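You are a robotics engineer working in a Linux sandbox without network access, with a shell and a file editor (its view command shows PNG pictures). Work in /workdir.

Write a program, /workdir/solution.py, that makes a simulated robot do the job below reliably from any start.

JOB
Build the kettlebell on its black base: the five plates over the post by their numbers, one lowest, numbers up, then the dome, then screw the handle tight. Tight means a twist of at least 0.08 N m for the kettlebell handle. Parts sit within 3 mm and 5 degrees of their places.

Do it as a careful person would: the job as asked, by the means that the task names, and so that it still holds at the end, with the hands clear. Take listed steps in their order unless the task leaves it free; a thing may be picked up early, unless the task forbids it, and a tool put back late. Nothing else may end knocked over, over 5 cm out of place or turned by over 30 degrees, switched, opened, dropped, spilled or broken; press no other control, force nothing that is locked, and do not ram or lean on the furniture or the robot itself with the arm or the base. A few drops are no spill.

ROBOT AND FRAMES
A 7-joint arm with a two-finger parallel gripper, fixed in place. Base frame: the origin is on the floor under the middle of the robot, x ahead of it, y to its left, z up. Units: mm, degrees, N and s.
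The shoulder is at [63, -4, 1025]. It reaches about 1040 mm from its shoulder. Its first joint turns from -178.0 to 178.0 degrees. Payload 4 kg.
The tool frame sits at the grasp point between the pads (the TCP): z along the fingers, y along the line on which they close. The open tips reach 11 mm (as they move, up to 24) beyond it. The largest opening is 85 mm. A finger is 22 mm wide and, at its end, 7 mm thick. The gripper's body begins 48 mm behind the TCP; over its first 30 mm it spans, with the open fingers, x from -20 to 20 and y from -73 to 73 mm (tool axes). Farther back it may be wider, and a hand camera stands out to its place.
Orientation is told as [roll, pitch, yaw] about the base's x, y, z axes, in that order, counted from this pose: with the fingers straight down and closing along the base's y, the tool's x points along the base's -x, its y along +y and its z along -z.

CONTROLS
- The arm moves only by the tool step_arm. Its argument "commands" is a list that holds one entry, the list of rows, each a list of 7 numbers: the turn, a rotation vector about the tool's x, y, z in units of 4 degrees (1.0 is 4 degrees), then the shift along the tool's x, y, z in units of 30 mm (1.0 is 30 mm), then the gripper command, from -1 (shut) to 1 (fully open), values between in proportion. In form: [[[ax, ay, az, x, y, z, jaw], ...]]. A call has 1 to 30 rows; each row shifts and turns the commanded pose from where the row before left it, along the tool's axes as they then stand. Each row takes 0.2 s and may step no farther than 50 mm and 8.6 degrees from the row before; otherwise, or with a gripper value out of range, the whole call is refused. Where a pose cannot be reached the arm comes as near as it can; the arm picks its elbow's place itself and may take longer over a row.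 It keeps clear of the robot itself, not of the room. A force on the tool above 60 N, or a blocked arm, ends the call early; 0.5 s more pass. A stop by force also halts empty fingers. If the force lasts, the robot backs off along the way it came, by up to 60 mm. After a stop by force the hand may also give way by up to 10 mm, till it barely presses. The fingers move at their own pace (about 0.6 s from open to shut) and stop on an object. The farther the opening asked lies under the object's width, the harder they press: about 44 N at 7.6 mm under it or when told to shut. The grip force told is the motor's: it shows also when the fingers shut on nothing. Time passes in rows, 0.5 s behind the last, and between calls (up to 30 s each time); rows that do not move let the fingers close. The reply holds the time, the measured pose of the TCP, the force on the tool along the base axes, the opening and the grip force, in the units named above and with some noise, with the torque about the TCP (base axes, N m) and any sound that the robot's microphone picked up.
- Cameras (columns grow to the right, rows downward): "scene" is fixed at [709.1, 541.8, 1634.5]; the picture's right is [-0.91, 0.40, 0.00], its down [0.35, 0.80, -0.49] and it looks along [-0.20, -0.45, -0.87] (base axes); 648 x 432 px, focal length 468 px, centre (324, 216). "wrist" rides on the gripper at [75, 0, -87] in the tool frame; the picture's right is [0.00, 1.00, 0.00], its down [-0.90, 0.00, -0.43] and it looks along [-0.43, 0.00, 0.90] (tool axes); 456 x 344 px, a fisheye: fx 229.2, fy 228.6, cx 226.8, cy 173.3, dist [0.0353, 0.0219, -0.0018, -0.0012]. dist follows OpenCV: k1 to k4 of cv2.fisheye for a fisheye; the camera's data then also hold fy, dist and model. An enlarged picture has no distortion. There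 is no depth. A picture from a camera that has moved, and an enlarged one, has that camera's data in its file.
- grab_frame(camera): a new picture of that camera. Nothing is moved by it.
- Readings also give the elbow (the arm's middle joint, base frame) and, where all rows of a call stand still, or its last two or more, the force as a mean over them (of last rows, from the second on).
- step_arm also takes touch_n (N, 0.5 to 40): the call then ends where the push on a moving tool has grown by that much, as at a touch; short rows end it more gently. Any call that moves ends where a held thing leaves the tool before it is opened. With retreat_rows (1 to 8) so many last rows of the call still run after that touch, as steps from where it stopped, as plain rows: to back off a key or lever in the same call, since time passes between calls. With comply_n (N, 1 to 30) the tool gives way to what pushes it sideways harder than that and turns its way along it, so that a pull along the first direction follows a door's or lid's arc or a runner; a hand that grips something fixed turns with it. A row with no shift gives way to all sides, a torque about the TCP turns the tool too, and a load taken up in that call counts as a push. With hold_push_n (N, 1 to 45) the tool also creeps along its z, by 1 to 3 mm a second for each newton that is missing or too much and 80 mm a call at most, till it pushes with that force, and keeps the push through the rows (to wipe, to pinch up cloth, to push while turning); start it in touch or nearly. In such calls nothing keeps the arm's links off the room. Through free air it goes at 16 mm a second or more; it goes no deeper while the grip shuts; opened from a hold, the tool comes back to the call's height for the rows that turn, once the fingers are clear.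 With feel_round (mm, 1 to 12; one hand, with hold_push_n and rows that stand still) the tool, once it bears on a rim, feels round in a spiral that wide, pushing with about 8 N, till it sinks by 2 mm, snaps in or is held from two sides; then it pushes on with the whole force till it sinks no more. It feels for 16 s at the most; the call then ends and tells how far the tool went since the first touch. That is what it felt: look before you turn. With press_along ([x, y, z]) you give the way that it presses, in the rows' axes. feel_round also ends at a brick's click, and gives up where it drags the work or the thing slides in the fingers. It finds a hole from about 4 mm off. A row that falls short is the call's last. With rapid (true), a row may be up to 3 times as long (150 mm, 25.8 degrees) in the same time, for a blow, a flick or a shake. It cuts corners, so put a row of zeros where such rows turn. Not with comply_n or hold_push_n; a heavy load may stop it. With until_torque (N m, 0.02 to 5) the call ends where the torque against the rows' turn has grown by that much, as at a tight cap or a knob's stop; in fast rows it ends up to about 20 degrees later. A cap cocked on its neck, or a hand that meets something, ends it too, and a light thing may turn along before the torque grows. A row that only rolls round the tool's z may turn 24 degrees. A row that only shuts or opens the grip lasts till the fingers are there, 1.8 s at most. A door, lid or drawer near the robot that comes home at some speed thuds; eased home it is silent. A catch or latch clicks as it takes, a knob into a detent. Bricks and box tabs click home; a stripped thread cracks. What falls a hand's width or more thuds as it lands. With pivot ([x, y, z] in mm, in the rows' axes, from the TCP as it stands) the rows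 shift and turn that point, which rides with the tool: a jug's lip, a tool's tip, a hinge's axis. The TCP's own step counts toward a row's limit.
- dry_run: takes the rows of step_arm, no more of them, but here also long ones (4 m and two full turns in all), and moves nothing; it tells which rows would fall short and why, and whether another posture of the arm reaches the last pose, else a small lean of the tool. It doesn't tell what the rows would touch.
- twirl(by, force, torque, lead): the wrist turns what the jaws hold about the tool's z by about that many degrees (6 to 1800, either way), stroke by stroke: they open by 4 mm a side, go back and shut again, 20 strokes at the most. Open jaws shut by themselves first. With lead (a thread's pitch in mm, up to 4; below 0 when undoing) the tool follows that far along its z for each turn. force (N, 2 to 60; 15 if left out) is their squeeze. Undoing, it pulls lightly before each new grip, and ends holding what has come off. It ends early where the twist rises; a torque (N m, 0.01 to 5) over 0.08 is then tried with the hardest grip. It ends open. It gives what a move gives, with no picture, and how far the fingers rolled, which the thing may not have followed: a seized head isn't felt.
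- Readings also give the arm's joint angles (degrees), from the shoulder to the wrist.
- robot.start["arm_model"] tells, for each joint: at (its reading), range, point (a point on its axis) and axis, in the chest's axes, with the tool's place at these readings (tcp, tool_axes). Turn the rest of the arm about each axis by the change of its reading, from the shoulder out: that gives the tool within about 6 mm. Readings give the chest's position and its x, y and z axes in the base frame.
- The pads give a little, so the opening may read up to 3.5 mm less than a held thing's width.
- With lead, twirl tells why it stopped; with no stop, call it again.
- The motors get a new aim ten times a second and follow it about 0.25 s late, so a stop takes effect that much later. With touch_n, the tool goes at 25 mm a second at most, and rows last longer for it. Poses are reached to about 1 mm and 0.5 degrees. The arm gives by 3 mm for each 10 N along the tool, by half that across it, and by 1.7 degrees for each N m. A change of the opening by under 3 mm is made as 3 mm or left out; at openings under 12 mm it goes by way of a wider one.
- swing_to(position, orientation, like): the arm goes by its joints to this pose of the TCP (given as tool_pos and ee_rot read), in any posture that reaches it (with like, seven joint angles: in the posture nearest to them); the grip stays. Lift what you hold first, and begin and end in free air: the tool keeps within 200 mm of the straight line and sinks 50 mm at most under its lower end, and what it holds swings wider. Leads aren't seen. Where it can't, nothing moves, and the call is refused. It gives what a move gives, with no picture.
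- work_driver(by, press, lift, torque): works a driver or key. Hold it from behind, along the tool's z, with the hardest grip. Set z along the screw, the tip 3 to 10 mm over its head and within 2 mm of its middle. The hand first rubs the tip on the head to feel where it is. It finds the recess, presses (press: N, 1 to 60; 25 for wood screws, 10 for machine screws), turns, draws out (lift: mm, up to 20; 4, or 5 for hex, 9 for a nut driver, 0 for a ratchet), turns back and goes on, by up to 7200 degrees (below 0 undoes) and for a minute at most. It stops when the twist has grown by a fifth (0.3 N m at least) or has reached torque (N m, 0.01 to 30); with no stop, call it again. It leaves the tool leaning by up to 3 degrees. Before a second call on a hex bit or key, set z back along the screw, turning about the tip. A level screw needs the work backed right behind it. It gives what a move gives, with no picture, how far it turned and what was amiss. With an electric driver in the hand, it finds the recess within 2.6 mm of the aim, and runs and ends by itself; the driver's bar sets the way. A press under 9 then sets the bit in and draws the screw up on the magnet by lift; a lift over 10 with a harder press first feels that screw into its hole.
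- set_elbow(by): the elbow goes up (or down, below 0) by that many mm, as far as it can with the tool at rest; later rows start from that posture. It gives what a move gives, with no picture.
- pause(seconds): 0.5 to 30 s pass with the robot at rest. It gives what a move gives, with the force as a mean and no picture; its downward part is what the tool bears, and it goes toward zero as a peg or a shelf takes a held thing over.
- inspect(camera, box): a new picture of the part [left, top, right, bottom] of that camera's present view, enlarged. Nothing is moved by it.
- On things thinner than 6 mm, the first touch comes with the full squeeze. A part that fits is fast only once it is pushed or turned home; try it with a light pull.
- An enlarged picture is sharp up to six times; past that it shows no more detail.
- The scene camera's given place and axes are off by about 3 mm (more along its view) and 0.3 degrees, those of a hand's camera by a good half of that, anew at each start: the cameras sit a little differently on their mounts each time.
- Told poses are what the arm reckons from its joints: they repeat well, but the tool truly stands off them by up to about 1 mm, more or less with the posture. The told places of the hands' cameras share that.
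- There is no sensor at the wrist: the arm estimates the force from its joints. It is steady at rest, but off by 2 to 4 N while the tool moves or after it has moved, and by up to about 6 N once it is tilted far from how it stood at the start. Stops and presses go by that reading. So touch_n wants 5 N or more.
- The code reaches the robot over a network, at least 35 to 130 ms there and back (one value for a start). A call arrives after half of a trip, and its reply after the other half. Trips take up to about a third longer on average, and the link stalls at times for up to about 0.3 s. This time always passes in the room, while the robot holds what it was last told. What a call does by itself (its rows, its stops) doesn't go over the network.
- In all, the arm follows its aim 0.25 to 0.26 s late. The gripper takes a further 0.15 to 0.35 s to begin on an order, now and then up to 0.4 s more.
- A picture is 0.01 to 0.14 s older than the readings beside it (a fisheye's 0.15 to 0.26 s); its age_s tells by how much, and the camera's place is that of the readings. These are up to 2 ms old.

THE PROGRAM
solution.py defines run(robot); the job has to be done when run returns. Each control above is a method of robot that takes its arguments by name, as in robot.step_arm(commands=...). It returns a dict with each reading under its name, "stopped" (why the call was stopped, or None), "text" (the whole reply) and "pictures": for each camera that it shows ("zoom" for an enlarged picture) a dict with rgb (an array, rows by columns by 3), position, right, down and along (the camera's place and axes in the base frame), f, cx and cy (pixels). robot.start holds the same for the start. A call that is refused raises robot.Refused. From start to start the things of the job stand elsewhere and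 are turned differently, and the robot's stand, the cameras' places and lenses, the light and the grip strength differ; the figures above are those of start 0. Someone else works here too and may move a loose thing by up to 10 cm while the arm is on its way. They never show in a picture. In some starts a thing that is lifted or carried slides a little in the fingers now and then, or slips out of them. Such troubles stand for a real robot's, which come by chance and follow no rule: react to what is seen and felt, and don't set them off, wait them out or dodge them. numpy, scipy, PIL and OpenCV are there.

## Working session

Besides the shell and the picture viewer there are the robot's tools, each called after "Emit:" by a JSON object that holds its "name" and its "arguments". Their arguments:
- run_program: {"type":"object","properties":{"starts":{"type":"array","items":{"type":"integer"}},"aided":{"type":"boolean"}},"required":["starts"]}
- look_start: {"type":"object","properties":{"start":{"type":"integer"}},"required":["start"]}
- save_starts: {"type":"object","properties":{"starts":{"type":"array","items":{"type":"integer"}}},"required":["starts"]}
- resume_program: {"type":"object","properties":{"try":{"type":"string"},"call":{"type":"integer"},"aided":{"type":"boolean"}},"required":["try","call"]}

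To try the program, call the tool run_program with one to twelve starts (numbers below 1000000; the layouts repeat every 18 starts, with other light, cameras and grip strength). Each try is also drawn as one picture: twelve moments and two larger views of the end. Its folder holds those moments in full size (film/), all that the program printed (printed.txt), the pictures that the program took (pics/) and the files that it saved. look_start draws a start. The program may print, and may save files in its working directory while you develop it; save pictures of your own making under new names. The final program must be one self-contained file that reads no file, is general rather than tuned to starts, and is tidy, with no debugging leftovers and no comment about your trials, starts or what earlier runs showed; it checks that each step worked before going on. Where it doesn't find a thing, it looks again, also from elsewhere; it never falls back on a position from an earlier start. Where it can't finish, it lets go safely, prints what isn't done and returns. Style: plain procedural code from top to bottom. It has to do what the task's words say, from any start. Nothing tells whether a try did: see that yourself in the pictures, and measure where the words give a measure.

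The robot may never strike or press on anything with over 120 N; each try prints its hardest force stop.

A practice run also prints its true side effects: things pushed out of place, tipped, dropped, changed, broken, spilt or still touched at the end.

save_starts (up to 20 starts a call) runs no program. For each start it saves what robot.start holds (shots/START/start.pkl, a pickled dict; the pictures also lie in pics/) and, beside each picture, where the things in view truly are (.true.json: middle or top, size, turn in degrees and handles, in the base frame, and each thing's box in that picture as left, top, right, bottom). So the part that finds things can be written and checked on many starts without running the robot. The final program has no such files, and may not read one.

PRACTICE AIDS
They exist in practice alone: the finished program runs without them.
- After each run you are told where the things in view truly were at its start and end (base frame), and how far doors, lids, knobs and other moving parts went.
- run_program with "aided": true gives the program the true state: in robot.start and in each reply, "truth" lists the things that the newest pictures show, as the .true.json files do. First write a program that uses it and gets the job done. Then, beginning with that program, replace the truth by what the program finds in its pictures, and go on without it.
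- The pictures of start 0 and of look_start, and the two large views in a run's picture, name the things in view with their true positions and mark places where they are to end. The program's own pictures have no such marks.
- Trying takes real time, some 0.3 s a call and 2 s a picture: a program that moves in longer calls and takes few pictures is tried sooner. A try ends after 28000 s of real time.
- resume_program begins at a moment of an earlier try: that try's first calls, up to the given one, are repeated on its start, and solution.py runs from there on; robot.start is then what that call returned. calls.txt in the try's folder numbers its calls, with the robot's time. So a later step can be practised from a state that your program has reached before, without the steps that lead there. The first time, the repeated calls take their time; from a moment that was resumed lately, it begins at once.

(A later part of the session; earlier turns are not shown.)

```bash
cd /workdir; wc -l dev/*.py; cat dev/see.py
```

```text
   821 dev/act.py
   719 dev/act_v1.py
    32 dev/an.py
    31 dev/ev.py
    98 dev/lib.py
    34 dev/log.py
    15 dev/mont.py
    18 dev/p1.py
    25 dev/p2.py
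    38 dev/p3.py
    38 dev/p4.py
    48 dev/p5.py
    22 dev/p6.py
    25 dev/p7.py
    29 dev/p8.py
   389 dev/see.py
  2382 total
"""Build the kettlebell: plates 1 to 5 over the post, then the dome, then the handle, screwed tight.

Units are mm, degrees and N. A pose is a 4 x 4 matrix. A part's origin is the middle of its underside
(for the handle: of its hub's face), its z runs along the hole, and its x through the windows or along the bar.
"""
from functools import lru_cache
from types import SimpleNamespace

import cv2
import numpy as np
from scipy.ndimage import median_filter
from scipy.spatial.transform import Rotation

COUNTER = 760.0
PLATE_RADIUS = {1: 51.6, 2: 54.7, 3: 55.7, 4: 53.7, 5: 49.6}
PLATE_HEIGHT, BASE_HEIGHT, DOME_HEIGHT, POST_HEIGHT = 10.0, 22.0, 26.0, 113.0
BAR_HEIGHT, TUBE_RADIUS = 92.5, 10.6
LYING_TILT, LYING_HUB_HEIGHT = 97.8, 23.1
HANDLE_LINE = [(22, 26.2), (28, 29), (35.5, 33.8), (41, 41.2), (44.8, 50), (49.2, 71.2), (46.8, 80), (41.5, 87),
               (35, 91), (27, BAR_HEIGHT), (0, BAR_HEIGHT)]
DIGIT_STROKES = {
    1: [(-7, 24.5), (0.5, 20), (0.5, 42), (-7, 42), (7, 42)],
    2: [(-6.5, 25), (-4, 21), (0, 20), (4, 21.5), (6, 25.5), (4, 30), (-4, 36.5), (-6.5, 42), (7, 42)],
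    3: [(-6.5, 24.5), (-4, 21), (0, 20), (4, 21), (5.5, 25), (3.5, 29), (-2, 30.5), (4, 32), (6, 36.5), (4, 40.5),
        (0, 42), (-4.5, 41), (-7, 37)],
    4: [(4, 42.5), (4, 20), (2, 20.5), (-8.5, 37), (8, 37)],
    5: [(6, 20), (-5, 20), (-5.5, 30.5), (0, 28.5), (4.5, 30), (6.5, 35), (4.5, 40), (0, 42), (-4.5, 41), (-7, 37.5)],
}
X, Y, Z = np.eye(3)


# ---------------------------------------------------------------- geometry

def wrap(angle):
    return (angle + 180) % 360 - 180


def unit(v):
    return v / (np.linalg.norm(v, axis=-1, keepdims=True) + 1e-12)


def direction(angle):
    return np.array([np.cos(np.radians(angle)), np.sin(np.radians(angle)), 0.0])


def bearing(v):
    return float(np.degrees(np.arctan2(v[1], v[0])))


def turn(axis, angle):
    return Rotation.from_rotvec(np.radians(angle) * np.asarray(axis, float)).as_matrix()


def pose_of(position, axes=np.eye(3)):
    pose = np.eye(4)
    pose[:3, :3], pose[:3, 3] = axes, position
    return pose


def place(pose, points):
    return np.asarray(points, float) @ pose[:3, :3].T + pose[:3, 3]


def shifted(pose, shift):
    return pose_of(pose[:3, 3] + shift, pose[:3, :3])


def at_height(pose, height):
    return pose_of([pose[0, 3], pose[1, 3], height], pose[:3, :3])


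def tilt_of(pose):
    return float(np.degrees(np.arccos(np.clip(pose[2, 2], -1, 1))))


# ---------------------------------------------------------------- outlines of the parts

def arc(radius, height, first=0, last=360):
    return [radius * direction(a) + height * Z for a in np.linspace(first, last, 61)]


def edge(line, tube=0.0, wall=0.0, gap=4.0):
    """Rows of point, tangent, tube radius and wall height along a line that has the material on its left."""
    line = np.asarray(line, float)
    run = np.r_[0, np.cumsum(np.linalg.norm(np.diff(line, axis=0), axis=1))]
    marks = np.linspace(0, run[-1], max(2, round(run[-1] / gap)) + 1)
    ends = np.stack([np.interp(marks, run, line[:, k]) for k in range(3)], 1)
    rows = np.c_[(ends[1:] + ends[:-1]) / 2, unit(np.diff(ends, axis=0)), np.tile([tube, wall], (len(marks) - 1, 1))]
    return np.r_[rows, rows * [1, 1, 1, 1, 1, 1, -1, 1]] if tube else rows


@lru_cache
def shape_of(name):
    if name in PLATE_RADIUS:
        parts = [edge(arc(PLATE_RADIUS[name], 9.3), wall=8.6), edge(arc(6.6, 8.5, 360, 0), wall=7)]
        for a in (0, 180):
            parts += [edge(arc(39, 10, a + 36, a - 36), wall=10), edge(arc(17, 10, a - 34, a + 34), wall=10),
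                      edge([r * direction(a - 41) + 10 * Z for r in (36, 20)], wall=10),
                      edge([r * direction(a + 41) + 10 * Z for r in (20, 36)], wall=10)]
    elif name == 'dome':
        parts = [edge(arc(46, 1)), edge(arc(6.7, DOME_HEIGHT, 360, 0), wall=DOME_HEIGHT, gap=2)]
    elif name == 'base':
        parts = [edge(arc(48, BASE_HEIGHT))]
    else:
        ring = [(x, 0, z) for x, z in HANDLE_LINE] + [(-x, 0, z) for x, z in HANDLE_LINE[-2::-1]]
        parts = [edge(ring, tube=TUBE_RADIUS), edge([(0, 0, 1), (0, 0, 16)], tube=21, gap=2),
                 edge(arc(21, 0), gap=3), edge(arc(21, 17), gap=3)]
    return np.vstack(parts)


def spine_of(pose):
    """Points along the middle of the handle's tube."""
    shape = shape_of('handle')
    return place(pose, shape[shape[:, 6] == TUBE_RADIUS, :3])


def behind_tube(spine, eye, points, radius):
    """Which points are seen in line with the handle's tube."""
    reach = spine - eye
    return np.max((unit(points - eye) @ reach.T) ** 2 - np.sum(reach ** 2, 1), axis=-1) > -radius ** 2


def outline(name, pose, eye, girth=1.0):
    """The points of a part's outline as seen from the eye, their tangents and their normals across the view."""
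    shape = shape_of(name)
    points, along, up = place(pose, shape[:, :3]), shape[:, 3:6] @ pose[:3, :3].T, pose[:3, 2]
    view = unit(points - eye)
    facing = np.sum(np.cross(along, up) * view, 1)
    across = np.cross(along, view)
    seen = np.linalg.norm(across, axis=1) > 0.5
    across = unit(across)
    rim = points + girth * shape[:, 6:7] * across - np.outer(shape[:, 7] * (facing < 0), up)
    if name != 'handle':
        return rim[seen], along[seen], across[seen]
    ends = ~seen & (shape[:, 6] == TUBE_RADIUS)
    seen &= (shape[:, 6] != 0) | (facing < 0) | ((shape[:, 2] == 0) & (view @ up > 0))
    rim, along, across = [rim[seen]], [along[seen]], [across[seen]]
    for point, sight in zip(points[ends][::2], view[ends][::2]):
        first = unit(np.cross(sight, pose[:3, 1]))
        spokes = np.array(arc(1, 0))[::3, :2] @ [first, np.cross(sight, first)]
        rim.append(point + girth * TUBE_RADIUS * spokes)
        along.append(np.cross(sight, spokes))
        across.append(spokes)
    rim, along, across = np.vstack(rim), np.vstack(along), np.vstack(across)
    seen = ~behind_tube(spine_of(pose), eye, rim, girth * TUBE_RADIUS - 0.4)
    return rim[seen], along[seen], across[seen]


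# ---------------------------------------------------------------- pictures

def project(cam, points):
    d = np.asarray(points, float) - cam['position']
    x, y, z = d @ cam['right'], d @ cam['down'], d @ cam['along']
    if cam.get('model') == 'fisheye':
        r = np.hypot(x, y) + 1e-9
        angle = np.arctan2(r, z)
        scale = angle * np.polyval([*cam['dist'][::-1], 1], angle ** 2) / r
    else:
        scale = 1 / np.maximum(z, 1e-3)
    return np.stack([cam['f'] * x * scale + cam['cx'], cam.get('fy', cam['f']) * y * scale + cam['cy']], -1)


def in_view(cam, points):
    """Which points lie inside the picture and are not behind the gripper."""
    uv = project(cam, points)
    inside = np.all((uv > 2) & (uv < np.array(cam['rgb'].shape[1::-1]) - 3), axis=-1)
    to_tool = np.linalg.inv(cam['tool'])
    eye, local = place(to_tool, cam['position']), place(to_tool, points)
    for x in (13, -13):
        share = (eye[0] - x) / np.maximum(eye[0] - local[..., 0], 1e-3)
        y, z = (eye[k] + share * (local[..., k] - eye[k]) for k in (1, 2))
        finger = (np.abs(y) > cam['width'] / 2 - 2) & (np.abs(y) < cam['width'] / 2 + 16 + np.maximum(0, 10 - z))
        inside &= ~((share < 1.1) & ((finger & (z < 27)) | (z < -52)))
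    if 'tube' in cam:
        inside &= ~behind_tube(cam['tube'], cam['position'], points, TUBE_RADIUS + 3)
    return inside


def colours(cam, points):
    """The logarithm of the picture's colours at a grid of points in space."""
    uv = project(cam, points).astype(np.float32)
    return cv2.remap(cam['log'], uv[..., 0], uv[..., 1], cv2.INTER_LINEAR, borderMode=cv2.BORDER_REPLICATE)


def edge_field(cam, name, corner, far_corner):
    """The directions of edges on a level plane in 1 mm cells, as complex numbers of twice their angle."""
    gx, gy = np.meshgrid(np.arange(corner[0], far_corner[0]), np.arange(corner[1], far_corner[1]))
    plane = np.dstack([gx, gy, np.full(gx.shape, corner[2])])
    flat, valid = cv2.GaussianBlur(colours(cam, plane), (0, 0), 0.8), in_view(cam, plane)
    if not valid.any():
        return np.zeros(gx.shape, np.complex64)
    field = np.sum((np.gradient(flat, axis=1) + 1j * np.gradient(flat, axis=0)) ** 2, 2)
    field = field / (np.abs(field) + 12 * np.median(np.abs(field[valid])) + 1e-9)
    if name == 'handle':
        contrast = flat - np.median(flat[valid], axis=0)
        other = (np.ptp(contrast, axis=2) > 0.45) | (contrast.mean(2) < -1.0)
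        valid &= cv2.dilate(other.astype(np.uint8), np.ones((9, 9))) == 0
    field = cv2.GaussianBlur(np.dstack([field.real, field.imag]) * valid[..., None], (0, 0), 2.2)
    return field @ np.array([1, -1j], np.complex64)


def rough_poses(cam, name, rests, low, high):
    """Scores and poses, best first, of a part with its middle between two corners, judged by the run of edges."""
    eye, corner = cam['position'], np.array([low[0] - 100, low[1] - 100, middle_of(name, rests[0])[2]])
    field = edge_field(cam, name, corner, np.add(high, 100))
    xs, ys = np.arange(low[0], high[0], 4.0), np.arange(low[1], high[1], 4.0)
    centre, found = np.array([xs.mean(), ys.mean(), 0]), []
    for rest in rests:
        span = 360 if tilt_of(rest) > 1 else 1 if name in ('base', 'dome') else 180
        rest = shifted(rest, -middle_of(name, rest) * [1, 1, 0])
        poses = [pose_of(centre, turn(Z, yaw)) @ rest for yaw in range(0, span, 10)]
        scores = np.zeros((len(poses), len(ys), len(xs)), np.float32)
        for score, pose in zip(scores, poses):
            lines = [outline(name, pose, eye, girth) for girth in ((1, 0.3) if name == 'handle' else (1,))]
            lines = np.vstack([np.c_[points - centre, tangents] for points, tangents, _ in lines])
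            for x, y, z, tx, ty, tz in lines[np.linspace(0, len(lines) - 1, 80).astype(int)]:
                scale = (eye[2] - corner[2]) / (eye[2] - z)
                dx, dy = xs[None] + x - eye[0], ys[:, None] + y - eye[1]
                normal = 1j * tx - ty + ((1j * dx - dy) * tz / (eye[2] - z) if abs(tz) > 0.3 else 0)
                col = np.clip(eye[0] + scale * dx - corner[0] + 0.5, 0, field.shape[1] - 1).astype(int)
                row = np.clip(eye[1] + scale * dy - corner[1] + 0.5, 0, field.shape[0] - 1).astype(int)
                score += (field[row, col] * (normal / (np.abs(normal) + 1e-6)) ** 2).real / 80
        for _ in range(6):
            k, j, i = np.unravel_index(np.argmax(scores), scores.shape)
            found.append((scores[k, j, i], shifted(poses[k], [xs[i], ys[j], 0] - centre)))
            scores[:, np.hypot(xs[None] - xs[i], ys[:, None] - ys[j]) < 12] = -np.inf
    return sorted(found, key=lambda lead: -lead[0])


def edge_strengths(cam, points, along, across, span):
    """Offsets across an outline, and how surely a sharp edge runs along it at each offset (0 to 1)."""
    pixel = np.median(np.linalg.norm(points - cam['position'], axis=1)) / cam['f']
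    offsets = np.arange(-span - 5 * pixel, span + 5 * pixel, 0.5 * pixel)
    line = points[:, None] + offsets[:, None] * across[:, None]
    strips = np.array([colours(cam, line + t * along[:, None]) for t in np.linspace(-2.2, 2.2, 7)])
    slope = np.gradient(strips.mean(0), 0.5 * pixel, axis=1)
    strength = np.linalg.norm(slope - median_filter(slope, (1, 25, 1), mode='nearest'), axis=2)
    slant = np.linalg.norm(strips[4:].mean(0) - strips[:3].mean(0), axis=2) / 2.9
    peak = (strength > np.roll(strength, 1, 1)) & (strength >= np.roll(strength, -1, 1))
    floor = 5 * np.percentile(strength, 40) + 1e-6
    return offsets, peak * strength ** 2 / (strength ** 2 + (1.5 * slant) ** 2 + floor ** 2), max(1.0, 1.2 * pixel)


def fit(cams, name, pose, rise=0.0, lean=0.0, start=4.0):
    """Draw a pose onto the edges in the pictures; returns it and the share of its outline that lies on edges.

    rise (mm) and lean (degrees) tell how far its height and its tilt may be in doubt.
    """
    first, share = pose, 0.0
    doubt = np.array([30, 30, rise, *np.radians([lean, lean, 30])]) + 1e-5
    for spread in [start, start, 0.7 * start, 0.5 * start, 0.35 * start, 0.9, 0.7, 0.5, 0.5]:
        rows, gaps, weights, hits = [], [], [], []
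        for cam in cams:
            points, along, across = outline(name, pose, cam['position'])
            seen = in_view(cam, points)
            if seen.mean() < 0.25:
                return pose, 0.0
            offsets, strength, slack = edge_strengths(cam, points[seen], along[seen], across[seen], 2.5 * spread + 2)
            pull = strength ** 2 * np.exp(-0.5 * (offsets / spread) ** 2)
            total = pull.sum(1)
            gaps.append(pull @ offsets / (total + 1e-9))
            weights.append(total / (total + 0.1))
            hits.append(np.max(strength * (np.abs(offsets) < slack), axis=1))
            rows.append(np.c_[across, np.cross(points - pose[:3, 3], across)][seen])
        rows, gaps, weights = np.vstack(rows), np.concatenate(gaps), np.concatenate(weights)
        share = float(np.mean(np.concatenate(hits)))
        moved = np.r_[pose[:3, 3] - first[:3, 3], Rotation.from_matrix(pose[:3, :3] @ first[:3, :3].T).as_rotvec()]
        prior = spread ** 2 / doubt ** 2
        change = np.linalg.solve((rows.T * weights) @ rows + np.diag(prior), rows.T @ (weights * gaps) - prior * moved)
        pose = pose_of(pose[:3, 3] + change[:3], Rotation.from_rotvec(change[3:]).as_matrix() @ pose[:3, :3])
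    return pose, share


def best_fit(cams, name, pose, **doubts):
    """The better of a fit that keeps to near edges and one that reaches farther."""
    return max((fit(cams, name, pose, start=start, **doubts) for start in (1.5, 4.5)), key=lambda found: found[1])


def read_number(cam, pose):
    """The number printed on a plate, or None."""
    x, y = np.meshgrid(np.arange(-12, 12.1, 0.5), np.arange(16, 46.1, 0.5))
    face = sum(colours(cam, place(pose, np.dstack([side * x, -side * y, np.full(x.shape, PLATE_HEIGHT)])))
               for side in (1, -1)).sum(2)
    match = {}
    for number, strokes in DIGIT_STROKES.items():
        drawn = cv2.polylines(np.zeros(x.shape, np.float32), [np.int32((np.array(strokes) + [12, -16]) * 2)], False, 1, 7)
        match[number] = np.abs(cv2.matchTemplate(face, cv2.GaussianBlur(drawn, (0, 0), 1.5)[2:-2, 2:-2], cv2.TM_CCOEFF_NORMED)).max()
    number = max(match, key=match.get)
    return number if match[number] > 0.7 else None


def resting(name, height=COUNTER):
    """The ways in which a part may rest on a level top."""
    if name == 'handle':
        return [pose_of((height + LYING_HUB_HEIGHT) * Z, turn(X, LYING_TILT)), pose_of(height * Z)]
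    return [pose_of(height * Z)]


def propped(name):
    """Ways in which a fallen part may lean on something, with its lowest point on the counter."""
    shape, poses = shape_of(name), []
    for tilt in (14, 30, 46):
        for spin in {'dome': [0], 'handle': range(0, 360, 24)}.get(name, range(0, 180, 20)):
            pose = pose_of(np.zeros(3), turn(X, tilt) @ turn(Z, spin)) @ resting(name, 0)[0]
            lowest = np.min(place(pose, shape[:, :3] - shape[:, 7:] * Z)[:, 2] - np.abs(shape[:, 6]))
            poses.append(shifted(pose, (COUNTER - lowest) * Z))
    return poses


def rotation_between(a, b):
    return turn(unit(np.cross(a, b)), np.degrees(np.arccos(np.clip(a @ b, -1, 1))))


def levelled(name, pose):
    """The nearest pose in which a part rests level on the counter."""
    ways = resting(name)
    if name == 'handle':
        ways.append(ways[0] @ pose_of(np.zeros(3), turn(Z, 180)))
    rest = max(ways, key=lambda way: way[2, :3] @ pose[2, :3])
    level = pose_of(rest[:3, 3], rotation_between(pose[:3, :3] @ rest[2, :3], Z) @ pose[:3, :3])
    return shifted(level, (middle_of(name, pose) - middle_of(name, level)) * [1, 1, 0])


def lies_level(name, pose):
    level = levelled(name, pose)
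    return level[2, :3] @ pose[2, :3] > np.cos(np.radians(5)) and abs(level[2, 3] - pose[2, 3]) < 5


def middle_of(name, pose):
    return place(pose, (50 if name == 'handle' else 5) * Z)


def looks_right(cam, name, pose):
    """Whether the surface inside a fitted outline is that of the part."""
    if name in PLATE_RADIUS:
        return read_number(cam, pose) == name
    middle = middle_of(name, pose)
    ring = np.array(arc(75, 0)) + [middle[0], middle[1], COUNTER]
    body = [(x, 0, z) for x, z in HANDLE_LINE] + [(-x, 0, z) for x, z in HANDLE_LINE] if name == 'handle' else \
        arc(36, BASE_HEIGHT if name == 'base' else 6)
    body = place(pose, body)
    body, ring = body[in_view(cam, body)], ring[in_view(cam, ring)]
    if len(body) < 4 or len(ring) < 4:
        return False
    body, ring = colours(cam, body[None])[0], colours(cam, ring[None])[0]
    contrast = body - np.percentile(ring, 70, axis=0)
    dark, coloured = np.mean(contrast.mean(1) < -0.55), np.mean(np.ptp(contrast, axis=1) > 0.4)
    return coloured < 0.25 and (dark < 0.4 if name == 'handle' else dark > 0.7)


def spot(cam, name, rests, low, high, loose=False):
    """The best fit of a part between two corners in one picture, and its share; (None, 0) if it isn't there."""
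    best = None, 0.0
    for _, pose in rough_poses(cam, name, rests, low, high)[:10 if loose else 6]:
        pose, share = fit([cam], name, pose, rise=8 if loose else 0.3, lean=8 * loose)
        if share > best[1] and looks_right(cam, name, pose):
            best = pose, share
        if best[1] > 0.8:
            break
    return best


def find_tip(cam, middle, held=None):
    """The middle of the post's bright tip near a point at its height, or None.

    With held (name and pose of a part in the hand) it is sought through that part's hole.
    """
    x, y = np.meshgrid(*[np.arange(-20, 20.1, 0.25)] * 2)
    points = middle + np.dstack([x, y, 0 * x])
    window = np.hypot(x, y) < 8.5
    if held:
        to_part = np.linalg.inv(held[1])
        eye, local = place(to_part, cam['position']), place(to_part, points)
        window = np.ones(x.shape, bool)
        for level in (0, DOME_HEIGHT) if held[0] == 'dome' else (1.5, 8.5):
            crossing = eye + (local - eye) * ((level - eye[2]) / (local[..., 2:] - eye[2]))
            window &= np.linalg.norm(crossing[..., :2], axis=2) < 6.3
    if window.sum() < 600:
        return None
    shine = np.exp(colours(cam, points).min(2))
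    shine = (shine - shine[window].mean()) * window
    disc = (np.hypot(x, y) < 5.1)[60:-60, 60:-60].astype(np.float32)
    overlap = cv2.filter2D(window.astype(np.float32), -1, disc).clip(0, window.sum())
    match = cv2.filter2D(shine.astype(np.float32), -1, disc) / np.sqrt(
        (overlap * (1 - overlap / window.sum()) + 1) * np.sum(shine ** 2) + 1e-9)
    match[overlap < 150] = 0
    best = np.unravel_index(np.argmax(match), match.shape)
    note('tip', round(float(match[best]), 2))
    return points[best] if match[best] > (0.58 if held else 0.7) else None
```

```bash
cd /workdir; sed -n 1,420p dev/act.py
```

```text
# ---------------------------------------------------------------- moving the hand
# A hand pose has the tool's axes, and its origin at GRIP_POINT between the fingertips. Its heading is the
# direction in which the camera stands out; its lean is a level vector, as long as the angle of the fingers.

GRIP_POINT = np.array([0.0, 0.0, 23.0])
FINGER_WIDTH, FINGER_THICKNESS = 22.0, 7.0
FINGERS_DOWN = np.diag([-1.0, 1.0, -1.0])
WRIST, NEAREST, REACH = np.array([0.0, 0.0, -332.5]), 250.0, 728.0
LOOKING_LEAN = 32.0
TRAVEL = COUNTER + POST_HEIGHT + 27
AREAS = [((340, 20), (860, 500)), ((340, -400), (860, 80))]
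VIEWPOINTS = [(400, 50), (330, -170), (330, 260)]
HAND_BALLS = np.array([(0, 0, -113, 42), (-45, 0, -125, 22), (80, 0, -124, 28), (0, 52, -80, 24), (0, -52, -80, 24),
                       (0, 30, -35, 15), (0, -30, -35, 15), (0, 28, -9, 11), (0, -28, -9, 11),
                       (0, 0, -180, 46), (0, 0, -255, 46), (*WRIST, 52)])


class Mishap(Exception):
    """A step did not come out as planned."""


def hand_axes(heading, lean):
    return turn(np.cross(unit(lean), Z), np.linalg.norm(lean)) @ turn(Z, heading - 180) @ FINGERS_DOWN


def heading_and_lean(pose):
    lean = (180 - tilt_of(pose)) * unit(pose[:3, 2] * [1, 1, 0])
    return bearing(hand_axes(0, np.zeros(3)) @ hand_axes(0, lean).T @ pose[:3, 0]), lean


def leaning_hand(position, heading, lean=LOOKING_LEAN):
    return pose_of(position, hand_axes(heading, lean * direction(heading)))


def azimuth(arm, point):
    return bearing(point - arm.shoulder)


def tool_pose(reading):
    axes = Rotation.from_euler('xyz', reading['ee_rot'], degrees=True).as_matrix() @ FINGERS_DOWN
    return pose_of(reading['tool_pos'], axes)


def hand_pose(arm):
    return tool_pose(arm.reading) @ pose_of(GRIP_POINT)


def within_reach(arm, pose):
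    """The pose, with the fingers leaning outward as far as the arm's length demands."""
    axis = np.cross(direction(azimuth(arm, pose[:3, 3])), Z)
    for angle in range(0, 30):
        eased = pose_of(pose[:3, 3], turn(axis, angle) @ pose[:3, :3])
        if np.linalg.norm(place(eased, WRIST) - arm.shoulder) < REACH:
            return eased
    raise Mishap('a place is out of reach')


def clearance(arm, pose, but=None):
    """The gap between the hand at a pose and the parts that stand about."""
    balls = place(pose, HAND_BALLS[:, :3])
    gap = np.min((balls[:, 2] - HAND_BALLS[:, 3] - COUNTER)[HAND_BALLS[:, 2] < -50])
    for name, part in arm.known.items():
        if name != but:
            shape = edge([(0, 0, 0), (0, 0, POST_HEIGHT)], tube=6) if name == 'base' else shape_of(name)
            distance = np.linalg.norm(balls[:, None] - place(part, shape[:, :3]), axis=2)
            gap = min(gap, np.min(distance - HAND_BALLS[:, 3:] - np.abs(shape[:, 6])))
    return gap


def send(arm, rows, **options):
    """Run rows of turn (degrees) and shift (mm) along the tool's axes; tells whether they were stopped."""
    jaw = arm.opening / 42.5 - 1
    rows = [[*(float(v) / 4 for v in row[:3]), *(float(v) / 30 for v in row[3:]), float(jaw)] for row in rows]
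    stopped = None
    while rows and not stopped:
        arm.reading = arm.robot.step_arm(commands=[rows[:30]], **options)
        rows, stopped = rows[30:], arm.reading['stopped']
    if arm.held and arm.reading['width'] < arm.held.width - 8:
        arm.fallen.add(arm.held.name)
        arm.held = None
        raise Mishap('the part slipped out of the fingers')
    if stopped and not options:
        raise Mishap(stopped)
    return bool(stopped)


def move(arm, goal, step=40.0, **options):
    """Move the hand's grip point straight to a pose, turning it the way that spares the last joint."""
    here = hand_pose(arm)
    (head0, lean0), (head1, lean1) = heading_and_lean(here), heading_and_lean(goal)
    head0, head1 = (azimuth(arm, p[:3, 3]) + wrap(h - azimuth(arm, p[:3, 3])) for p, h in ((here, head0), (goal, head1)))
    shift = goal[:3, 3] - here[:3, 3]
    count = max(np.linalg.norm(shift) / step, (abs(head1 - head0) + np.linalg.norm(lean1 - lean0)) / 8)
    pace = np.ones(int(count) + 1) if options or count < 1 else np.r_[0.5, np.ones(int(count)), 0.5]
    rows = []
    for share in np.cumsum(pace) / pace.sum():
        there = pose_of(goal[:3, 3] - (1 - share) * shift,
                        hand_axes(head0 + share * (head1 - head0), lean0 + share * (lean1 - lean0)))
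        change = pose_of(GRIP_POINT) @ np.linalg.inv(here) @ there @ pose_of(-GRIP_POINT)
        rows.append([*Rotation.from_matrix(change[:3, :3]).as_rotvec(degrees=True), *change[:3, 3]])
        here = there
    stopped = send(arm, rows if options else rows + [np.zeros(6)], **options)
    if not options and np.linalg.norm(hand_pose(arm)[:3, 3] - goal[:3, 3]) > 12:
        raise Mishap('the arm fell short of a pose')
    return stopped


def settle(arm, goal, step=40.0):
    """Move to a pose and take up what the arm's friction and sag leave over."""
    for _ in range(4):
        move(arm, goal, step)
        error = np.linalg.inv(goal) @ hand_pose(arm)
        if np.linalg.norm(error[:3, 3]) < 0.6 and Rotation.from_matrix(error[:3, :3]).magnitude() < np.radians(0.6):
            break


def travel(arm, goal, step=40.0):
    """Rise clear of the post, then go over to a pose."""
    here = hand_pose(arm)
    if here[2, 3] < TRAVEL - 10 and np.linalg.norm(goal[:2, 3] - here[:2, 3]) > 25:
        move(arm, within_reach(arm, at_height(here, TRAVEL)), step)
    move(arm, within_reach(arm, goal), step)


def unfold(arm):
    """Swing to the first viewpoint, into the posture with the elbow up and the wrist bent down."""
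    here = hand_pose(arm)
    if here[2, 3] < COUNTER + 250:
        drawn_in = min(60, np.linalg.norm(here[:2, 3]) - 400) * direction(azimuth(arm, here[:3, 3]))
        rise(arm)
        move(arm, within_reach(arm, shifted(at_height(here, COUNTER + 260), -drawn_in)))
    goal = leaning_hand([*VIEWPOINTS[0], COUNTER + 350], 0, 33) @ pose_of(-GRIP_POINT)
    angles = Rotation.from_matrix(goal[:3, :3] @ FINGERS_DOWN).as_euler('xyz', degrees=True)
    arm.reading = arm.robot.swing_to(position=goal[:3, 3].tolist(), orientation=angles.tolist(),
                                     like=[azimuth(arm, goal[:3, 3]), 0, 0, 100, 0, 50, 0])


def straighten(arm):
    """Unfold the arm if its elbow has swung far out or its wrist has flipped over."""
    joints = arm.reading['joint angles']
    if abs(joints[2]) > 60 or abs(joints[4]) > 70 or joints[5] < 0:
        unfold(arm)


def lower(arm, height, slack=3.0, step=2.5):
    """Go down gently till something is touched within slack of a height or below; returns the height reached."""
    start = hand_pose(arm)
    for push in (6, 9):
        if not move(arm, at_height(start, height - slack - 3), step, touch_n=push):
            return -np.inf
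        if hand_pose(arm)[2, 3] < height + slack:
            break
    return hand_pose(arm)[2, 3]


def set_opening(arm, opening):
    arm.opening = opening
    if opening:
        arm.held = None
    send(arm, [np.zeros(6)] * 2)


# ---------------------------------------------------------------- looking

def photograph(arm, points):
    """An enlarged picture from the hand's camera that takes in these points."""
    tool = tool_pose(arm.reading)
    eye = tool @ arm.mount
    uv = project(dict(arm.lens, right=eye[:3, 0], down=eye[:3, 1], along=eye[:3, 2], position=eye[:3, 3]), points)
    size = np.array(arm.lens['rgb'].shape[1::-1])
    low = uv.min(0).clip(0, size - 60)
    box = [*low, *uv.max(0).clip(low + 60, size)]
    cam = dict(arm.robot.inspect(camera='wrist', box=[int(v) for v in box])['pictures']['zoom'])
    cam.update(position=cam['position'] + tool[:3, :3] @ arm.offset, tool=tool, width=arm.reading['width'],
               log=cv2.GaussianBlur(np.log(cam['rgb'].astype(np.float32) + 12), (0, 0), 0.8))
    return cam


def around(point, radius):
    return point + np.array(arc(radius, 0))


def search_counter(arm, cams, name, rests, loose=False):
    """A part's pose from pictures of the whole counter, or None; leads to the handle get a closer look."""
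    if name != 'handle':
        pose, share = max((spot(cam, name, rests, *area, loose) for cam, area in zip(cams, AREAS)), key=lambda s: s[1])
        note('search', name, loose, round(share, 2), None if pose is None else np.round(middle_of(name, pose)))
        return pose if share > 0.55 else None
    leads = [lead for cam, area in zip(cams, AREAS) for lead in rough_poses(cam, name, rests, *area)[:8]
             if looks_right(cam, name, lead[1])]
    tried = []
    for _, lead in sorted(leads, key=lambda lead: -lead[0]):
        middle = middle_of(name, lead)
        if len(tried) < 4 and all(np.linalg.norm(middle - other) > 40 for other in tried):
            tried.append(middle)
            pose, share = spot(photograph(arm, around(middle, 110)), name, rests, middle[:2] - 45, middle[:2] + 45, loose)
            note('lead', np.round(middle), loose, round(share, 2))
            if share > 0.66:
                return pose
    return None


def survey(arm, wanted, height=COUNTER):
    """Look over the whole counter, from one viewpoint after another, till the wanted parts are found."""
    for x, y in VIEWPOINTS:
        travel(arm, at_height(hand_pose(arm), max(hand_pose(arm)[2, 3], TRAVEL + 30)))
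        move(arm, leaning_hand([x, y, COUNTER + 350], 0, 33))
        cams = [photograph(arm, [(u, v, COUNTER) for u in (low[0] - 30, (low[0] + high[0]) / 2, high[0] + 60)
                                 for v in (low[1] - 60, high[1] + 60)]) for low, high in AREAS]
        missing = []
        for name in wanted:
            pose = search_counter(arm, cams, name, resting(name, height))
            if pose is None and name in arm.fallen and height == COUNTER:
                pose = search_counter(arm, cams, name, propped(name), loose=True)
            if pose is None:
                missing.append(name)
            else:
                arm.known[name] = pose
        wanted = missing
        if not wanted:
            return
    raise Mishap(f'cannot find {wanted}')


def look_at(arm, name, height=COUNTER):
    """From where the hand is, find a part near its last known place; returns its pose and the picture."""
    last, rests = middle_of(name, arm.known[name]), resting(name, height)
    loose = name in arm.fallen and height == COUNTER
    for reach in (25, 120):
        cam = photograph(arm, around(last, 65 + reach))
        pose, share = spot(cam, name, rests + [arm.known[name]] * loose, last[:2] - reach, last[:2] + reach, loose)
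        note('look', name, reach, round(share, 2), None if pose is None else (np.round(middle_of(name, pose), 1), round(tilt_of(pose))))
        if share > 0.6:
            arm.known[name] = pose
            return pose, cam
    if height == COUNTER and name != 'base':
        del arm.known[name]
    raise Mishap(f'{name} is no longer where it was')


def calibrate(arm, name):
    """Find how far the camera sits off its told place, by viewing one plate from three headings."""
    if name not in arm.known:
        survey(arm, [name])
    rows, seen = [], []
    for swing in (-75, 75, 0):
        middle = arm.known[name][:3, 3]
        travel(arm, leaning_hand([middle[0], middle[1], TRAVEL], azimuth(arm, middle) + swing))
        pose, cam = look_at(arm, name)
        seen.append(fit([cam], name, pose, rise=10, start=1.5)[0][:3, 3] - COUNTER * Z)
        rows.append(np.c_[X, Y, -cam['tool'][:3, :3]])
    rows, seen = np.vstack(rows), np.concatenate(seen)
    solution = np.linalg.lstsq(rows, seen, rcond=None)[0]
    note('calibrate', np.round(solution, 1), np.round(rows @ solution - seen, 1))
    if np.abs(rows @ solution - seen).max() > 2:
        raise Mishap('the views of the plate disagree')
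    arm.offset = arm.offset + solution[2:]
    arm.known[name][:3, 3] = [*solution[:2], COUNTER]


def seat_height(count):
    """The height of the stack's top with so many parts on the base."""
    return COUNTER + BASE_HEIGHT + PLATE_HEIGHT * min(count, 5) + DOME_HEIGHT * (count > 5)


def top_of_stack(arm):
    """The name of the stack's top part and the height on which it rests."""
    return (arm.stacked[-1], seat_height(len(arm.stacked) - 1)) if arm.stacked else ('base', COUNTER)


def move_stack_to(arm, point):
    for name, height in zip(['base', *arm.stacked], [COUNTER, *map(seat_height, range(6))]):
        arm.known[name] = pose_of([point[0], point[1], height], arm.known.get(name, np.eye(4))[:3, :3])


def find_stack(arm):
    name, height = top_of_stack(arm)
    survey(arm, [name], height)
    move_stack_to(arm, arm.known[name][:3, 3])


def check_stack(arm):
    """With an empty hand over the post: see that the top part sits round the post, and note where that is."""
    name, height = top_of_stack(arm)
    post = arm.known['base'][:3, 3]
    travel(arm, leaning_hand([post[0], post[1], TRAVEL + 10], azimuth(arm, post)))
    pose, cam = look_at(arm, name, height)
    if np.linalg.norm(pose[:2, 3] - post[:2]) > 8:
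        post = pose[:3, 3]
        move_stack_to(arm, post)
        travel(arm, leaning_hand([post[0], post[1], TRAVEL + 10], azimuth(arm, post)))
        pose, cam = look_at(arm, name, height)
    if name != 'dome':
        pose, _ = fit([cam], name, pose, rise=10, start=1.5)
    tip = find_tip(cam, np.array([*pose[:2, 3], COUNTER + POST_HEIGHT]))
    note('stack', name, np.round(pose[:3, 3], 1), height, tip if tip is None else np.round(tip, 1))
    if tip is None or np.linalg.norm(tip[:2] - pose[:2, 3]) > 2.5 or abs(pose[2, 3] - height) > 4:
        raise Mishap(f'{name} does not sit round the post')
    move_stack_to(arm, tip)


# ---------------------------------------------------------------- picking up

GRIPS = {'plate': (43, 34.0), 'dome': (49, 40.5), 'handle': (32, 20.5)}
DOME_SHOULDER, HANDLE_ROLL, BAR_DEPTH = 12.0, 8.0, 21.0
PITCH, THREAD_LEAD_IN, STROKE_END, FIRST_STROKE, TIGHT = 2.0, 7.0, -110.0, 265.0, 0.25
ABOVE_HANDLE = COUNTER + POST_HEIGHT + BAR_HEIGHT + 14
TRIES = 7


def grip_sizes(name):
    """The opening with which the fingers go round a part, and the one that they read when they hold it."""
    return GRIPS.get(name, GRIPS['plate'])


def corner_grip(point, heading, lean):
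    """A leaning hand with the lower corners of its fingertips beside a point, to take a low part as deep as can be."""
    return leaning_hand(point - 2 * direction(heading), heading, lean) @ pose_of(FINGER_WIDTH / 2 * X)


def bar_grip(arm, pose, heading, style):
    """The hand's pose round the bar of a handle that stands or lies level."""
    bar = place(pose, BAR_HEIGHT * Z)
    off = np.radians(azimuth(arm, bar) - heading)
    lean = 28 * np.cos(off) * direction(heading) * (style == 'shift')
    if tilt_of(pose) < 45:
        return pose_of(bar - BAR_DEPTH * Z, hand_axes(heading, lean))
    roll = np.sin(off) * direction(heading + 90) if style == 'shift' else -unit(pose[:3, 2] * [1, 1, 0])
    axes = hand_axes(heading, lean + HANDLE_ROLL * roll)
    corner = np.abs(axes[2, :2]) @ [FINGER_WIDTH / 2, GRIPS['handle'][0] / 2 + FINGER_THICKNESS]
    return pose_of(bar + axes[:, 2] * (COUNTER + corner - bar[2]) / axes[2, 2], axes)


def awkwardness(arm, grip, name):
    """A cost of a grip; above 1000 it cannot be taken."""
    swing = abs(wrap(heading_and_lean(grip)[0] - azimuth(arm, grip[:3, 3])))
    stretch = np.linalg.norm(place(grip, WRIST) - arm.shoulder)
    return swing + 20 * max(0, 8 - clearance(arm, grip, name)) + 1000 * (swing > 150 or not NEAREST < stretch < REACH + 4)


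def plan_grip(arm, name, pose, style):
    """The hand's pose that grips a part: leaning outward with the camera on top, as far as the part allows."""
    level = levelled(name, pose)
    along = bearing(level[:3, 0])
    if name == 'handle':
        grips = [bar_grip(arm, level, heading, style) for heading in (along, along + 180)]
    else:
        headings = azimuth(arm, level[:3, 3]) + np.arange(-80, 81, 20) if name == 'dome' else (along + 90, along - 90)
        grips = [corner_grip(place(level, DOME_SHOULDER * Z * (name == 'dome')), heading, LOOKING_LEAN - less)
                 for heading in headings for less in (0, 2, 4)]
    grips = [pose @ np.linalg.inv(level) @ grip for grip in grips]
    return min(grips, key=lambda grip: round(awkwardness(arm, grip, name) / 10))


def approach(arm, name, style):
    """Look at a part from above and again from close by; returns its pose and the hand's pose to grip it."""
    straighten(arm)
    if name not in arm.known:
        survey(arm, [name])
    arm.opening = grip_sizes(name)[0]
    for _ in range(3):
        upright = name == 'handle' and tilt_of(arm.known[name]) < 45
        grip = plan_grip(arm, name, arm.known[name], style)
        aside = 110 * upright * grip[:3, 1] * np.sign(grip[:3, 1] @ (arm.shoulder - grip[:3, 3]))
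        travel(arm, shifted(at_height(grip, TRAVEL + 10 * upright), aside))
        pose, cam = look_at(arm, name)
        last, grip = grip, plan_grip(arm, name, pose, style)
        if np.linalg.norm(grip[:3, 3] - last[:3, 3]) < 20 and grip[:3, 0] @ last[:3, 0] > 0.9:
            break
    else:
        raise Mishap(f'{name} does not keep still')
    up = pose[:3, :3] @ levelled(name, pose)[2, :3]
    move(arm, within_reach(arm, shifted(grip, (48 if upright else 32) * up)))
    cams = [cam] * (name == 'handle') + [photograph(arm, around(middle_of(name, pose), 75))]
    pose, share = fit(cams, name, pose, rise=5, lean=5, start=3)
    note('free', name, round(share, 2), np.round(middle_of(name, pose), 1), round(tilt_of(pose), 1))
    if lies_level(name, pose):
        pose, share = fit(cams, name, levelled(name, pose), rise=0.5, start=2)
    note('close', name, round(share, 2), np.round(middle_of(name, pose), 1))
    if share < 0.5:
        raise Mishap(f'{name} is not under the fingers')
    arm.known[name] = pose
    return pose, plan_grip(arm, name, pose, style)


def pick_up(arm, name, style=None):
    """Grip a part (a plate through its windows, the dome by its boss, the handle by its bar) as deep as it goes."""
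    pose, grip = approach(arm, name, style)
    upright = name == 'handle' and tilt_of(pose) < 45
    up, spare = pose[:3, :3] @ levelled(name, pose)[2, :3], 2.0 if name == 'dome' else 0.5
    settle(arm, shifted(grip, (36 if upright else 18) * up))
    if lies_level(name, pose) and not upright:
        short = lower(arm, grip[2, 3]) - grip[2, 3]
        move(arm, shifted(grip, (np.clip(short, -4, 20) + spare) * up))
    else:
        move(arm, shifted(grip, spare * up), 3, touch_n=8)
        short = (hand_pose(arm)[:3, 3] - grip[:3, 3]) @ up - spare
    note('touch', name, round(short, 1))
    if abs(short) > 4:
        raise Mishap(f'the fingers did not get down beside {name}')
    set_opening(arm, 0)
    note('grip', name, arm.reading['width'], np.round(hand_pose(arm)[:3, 3] - grip[:3, 3], 1))
    if abs(arm.reading['width'] - grip_sizes(name)[1]) > 3:
        raise Mishap(f'the grip on {name} failed')
    inside = np.linalg.inv(hand_pose(arm)) @ pose
    inside[1, 3] -= place(inside, BAR_HEIGHT * Z * (name == 'handle'))[1]
    arm.held = SimpleNamespace(name=name, width=arm.reading['width'], inside=inside, home=levelled(name, pose))
    del arm.known[name]
    if name == 'dome' and 'handle' in arm.known:
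        away = min((pose[:3, 3] - spine_of(arm.known['handle'])) * [1, 1, 0], key=np.linalg.norm)
        if np.linalg.norm(away) < 60:
            move(arm, shifted(hand_pose(arm), (62 - np.linalg.norm(away)) * unit(away) + 2 * Z), 4)


def held_pose(arm):
    return hand_pose(arm) @ arm.held.inside
```

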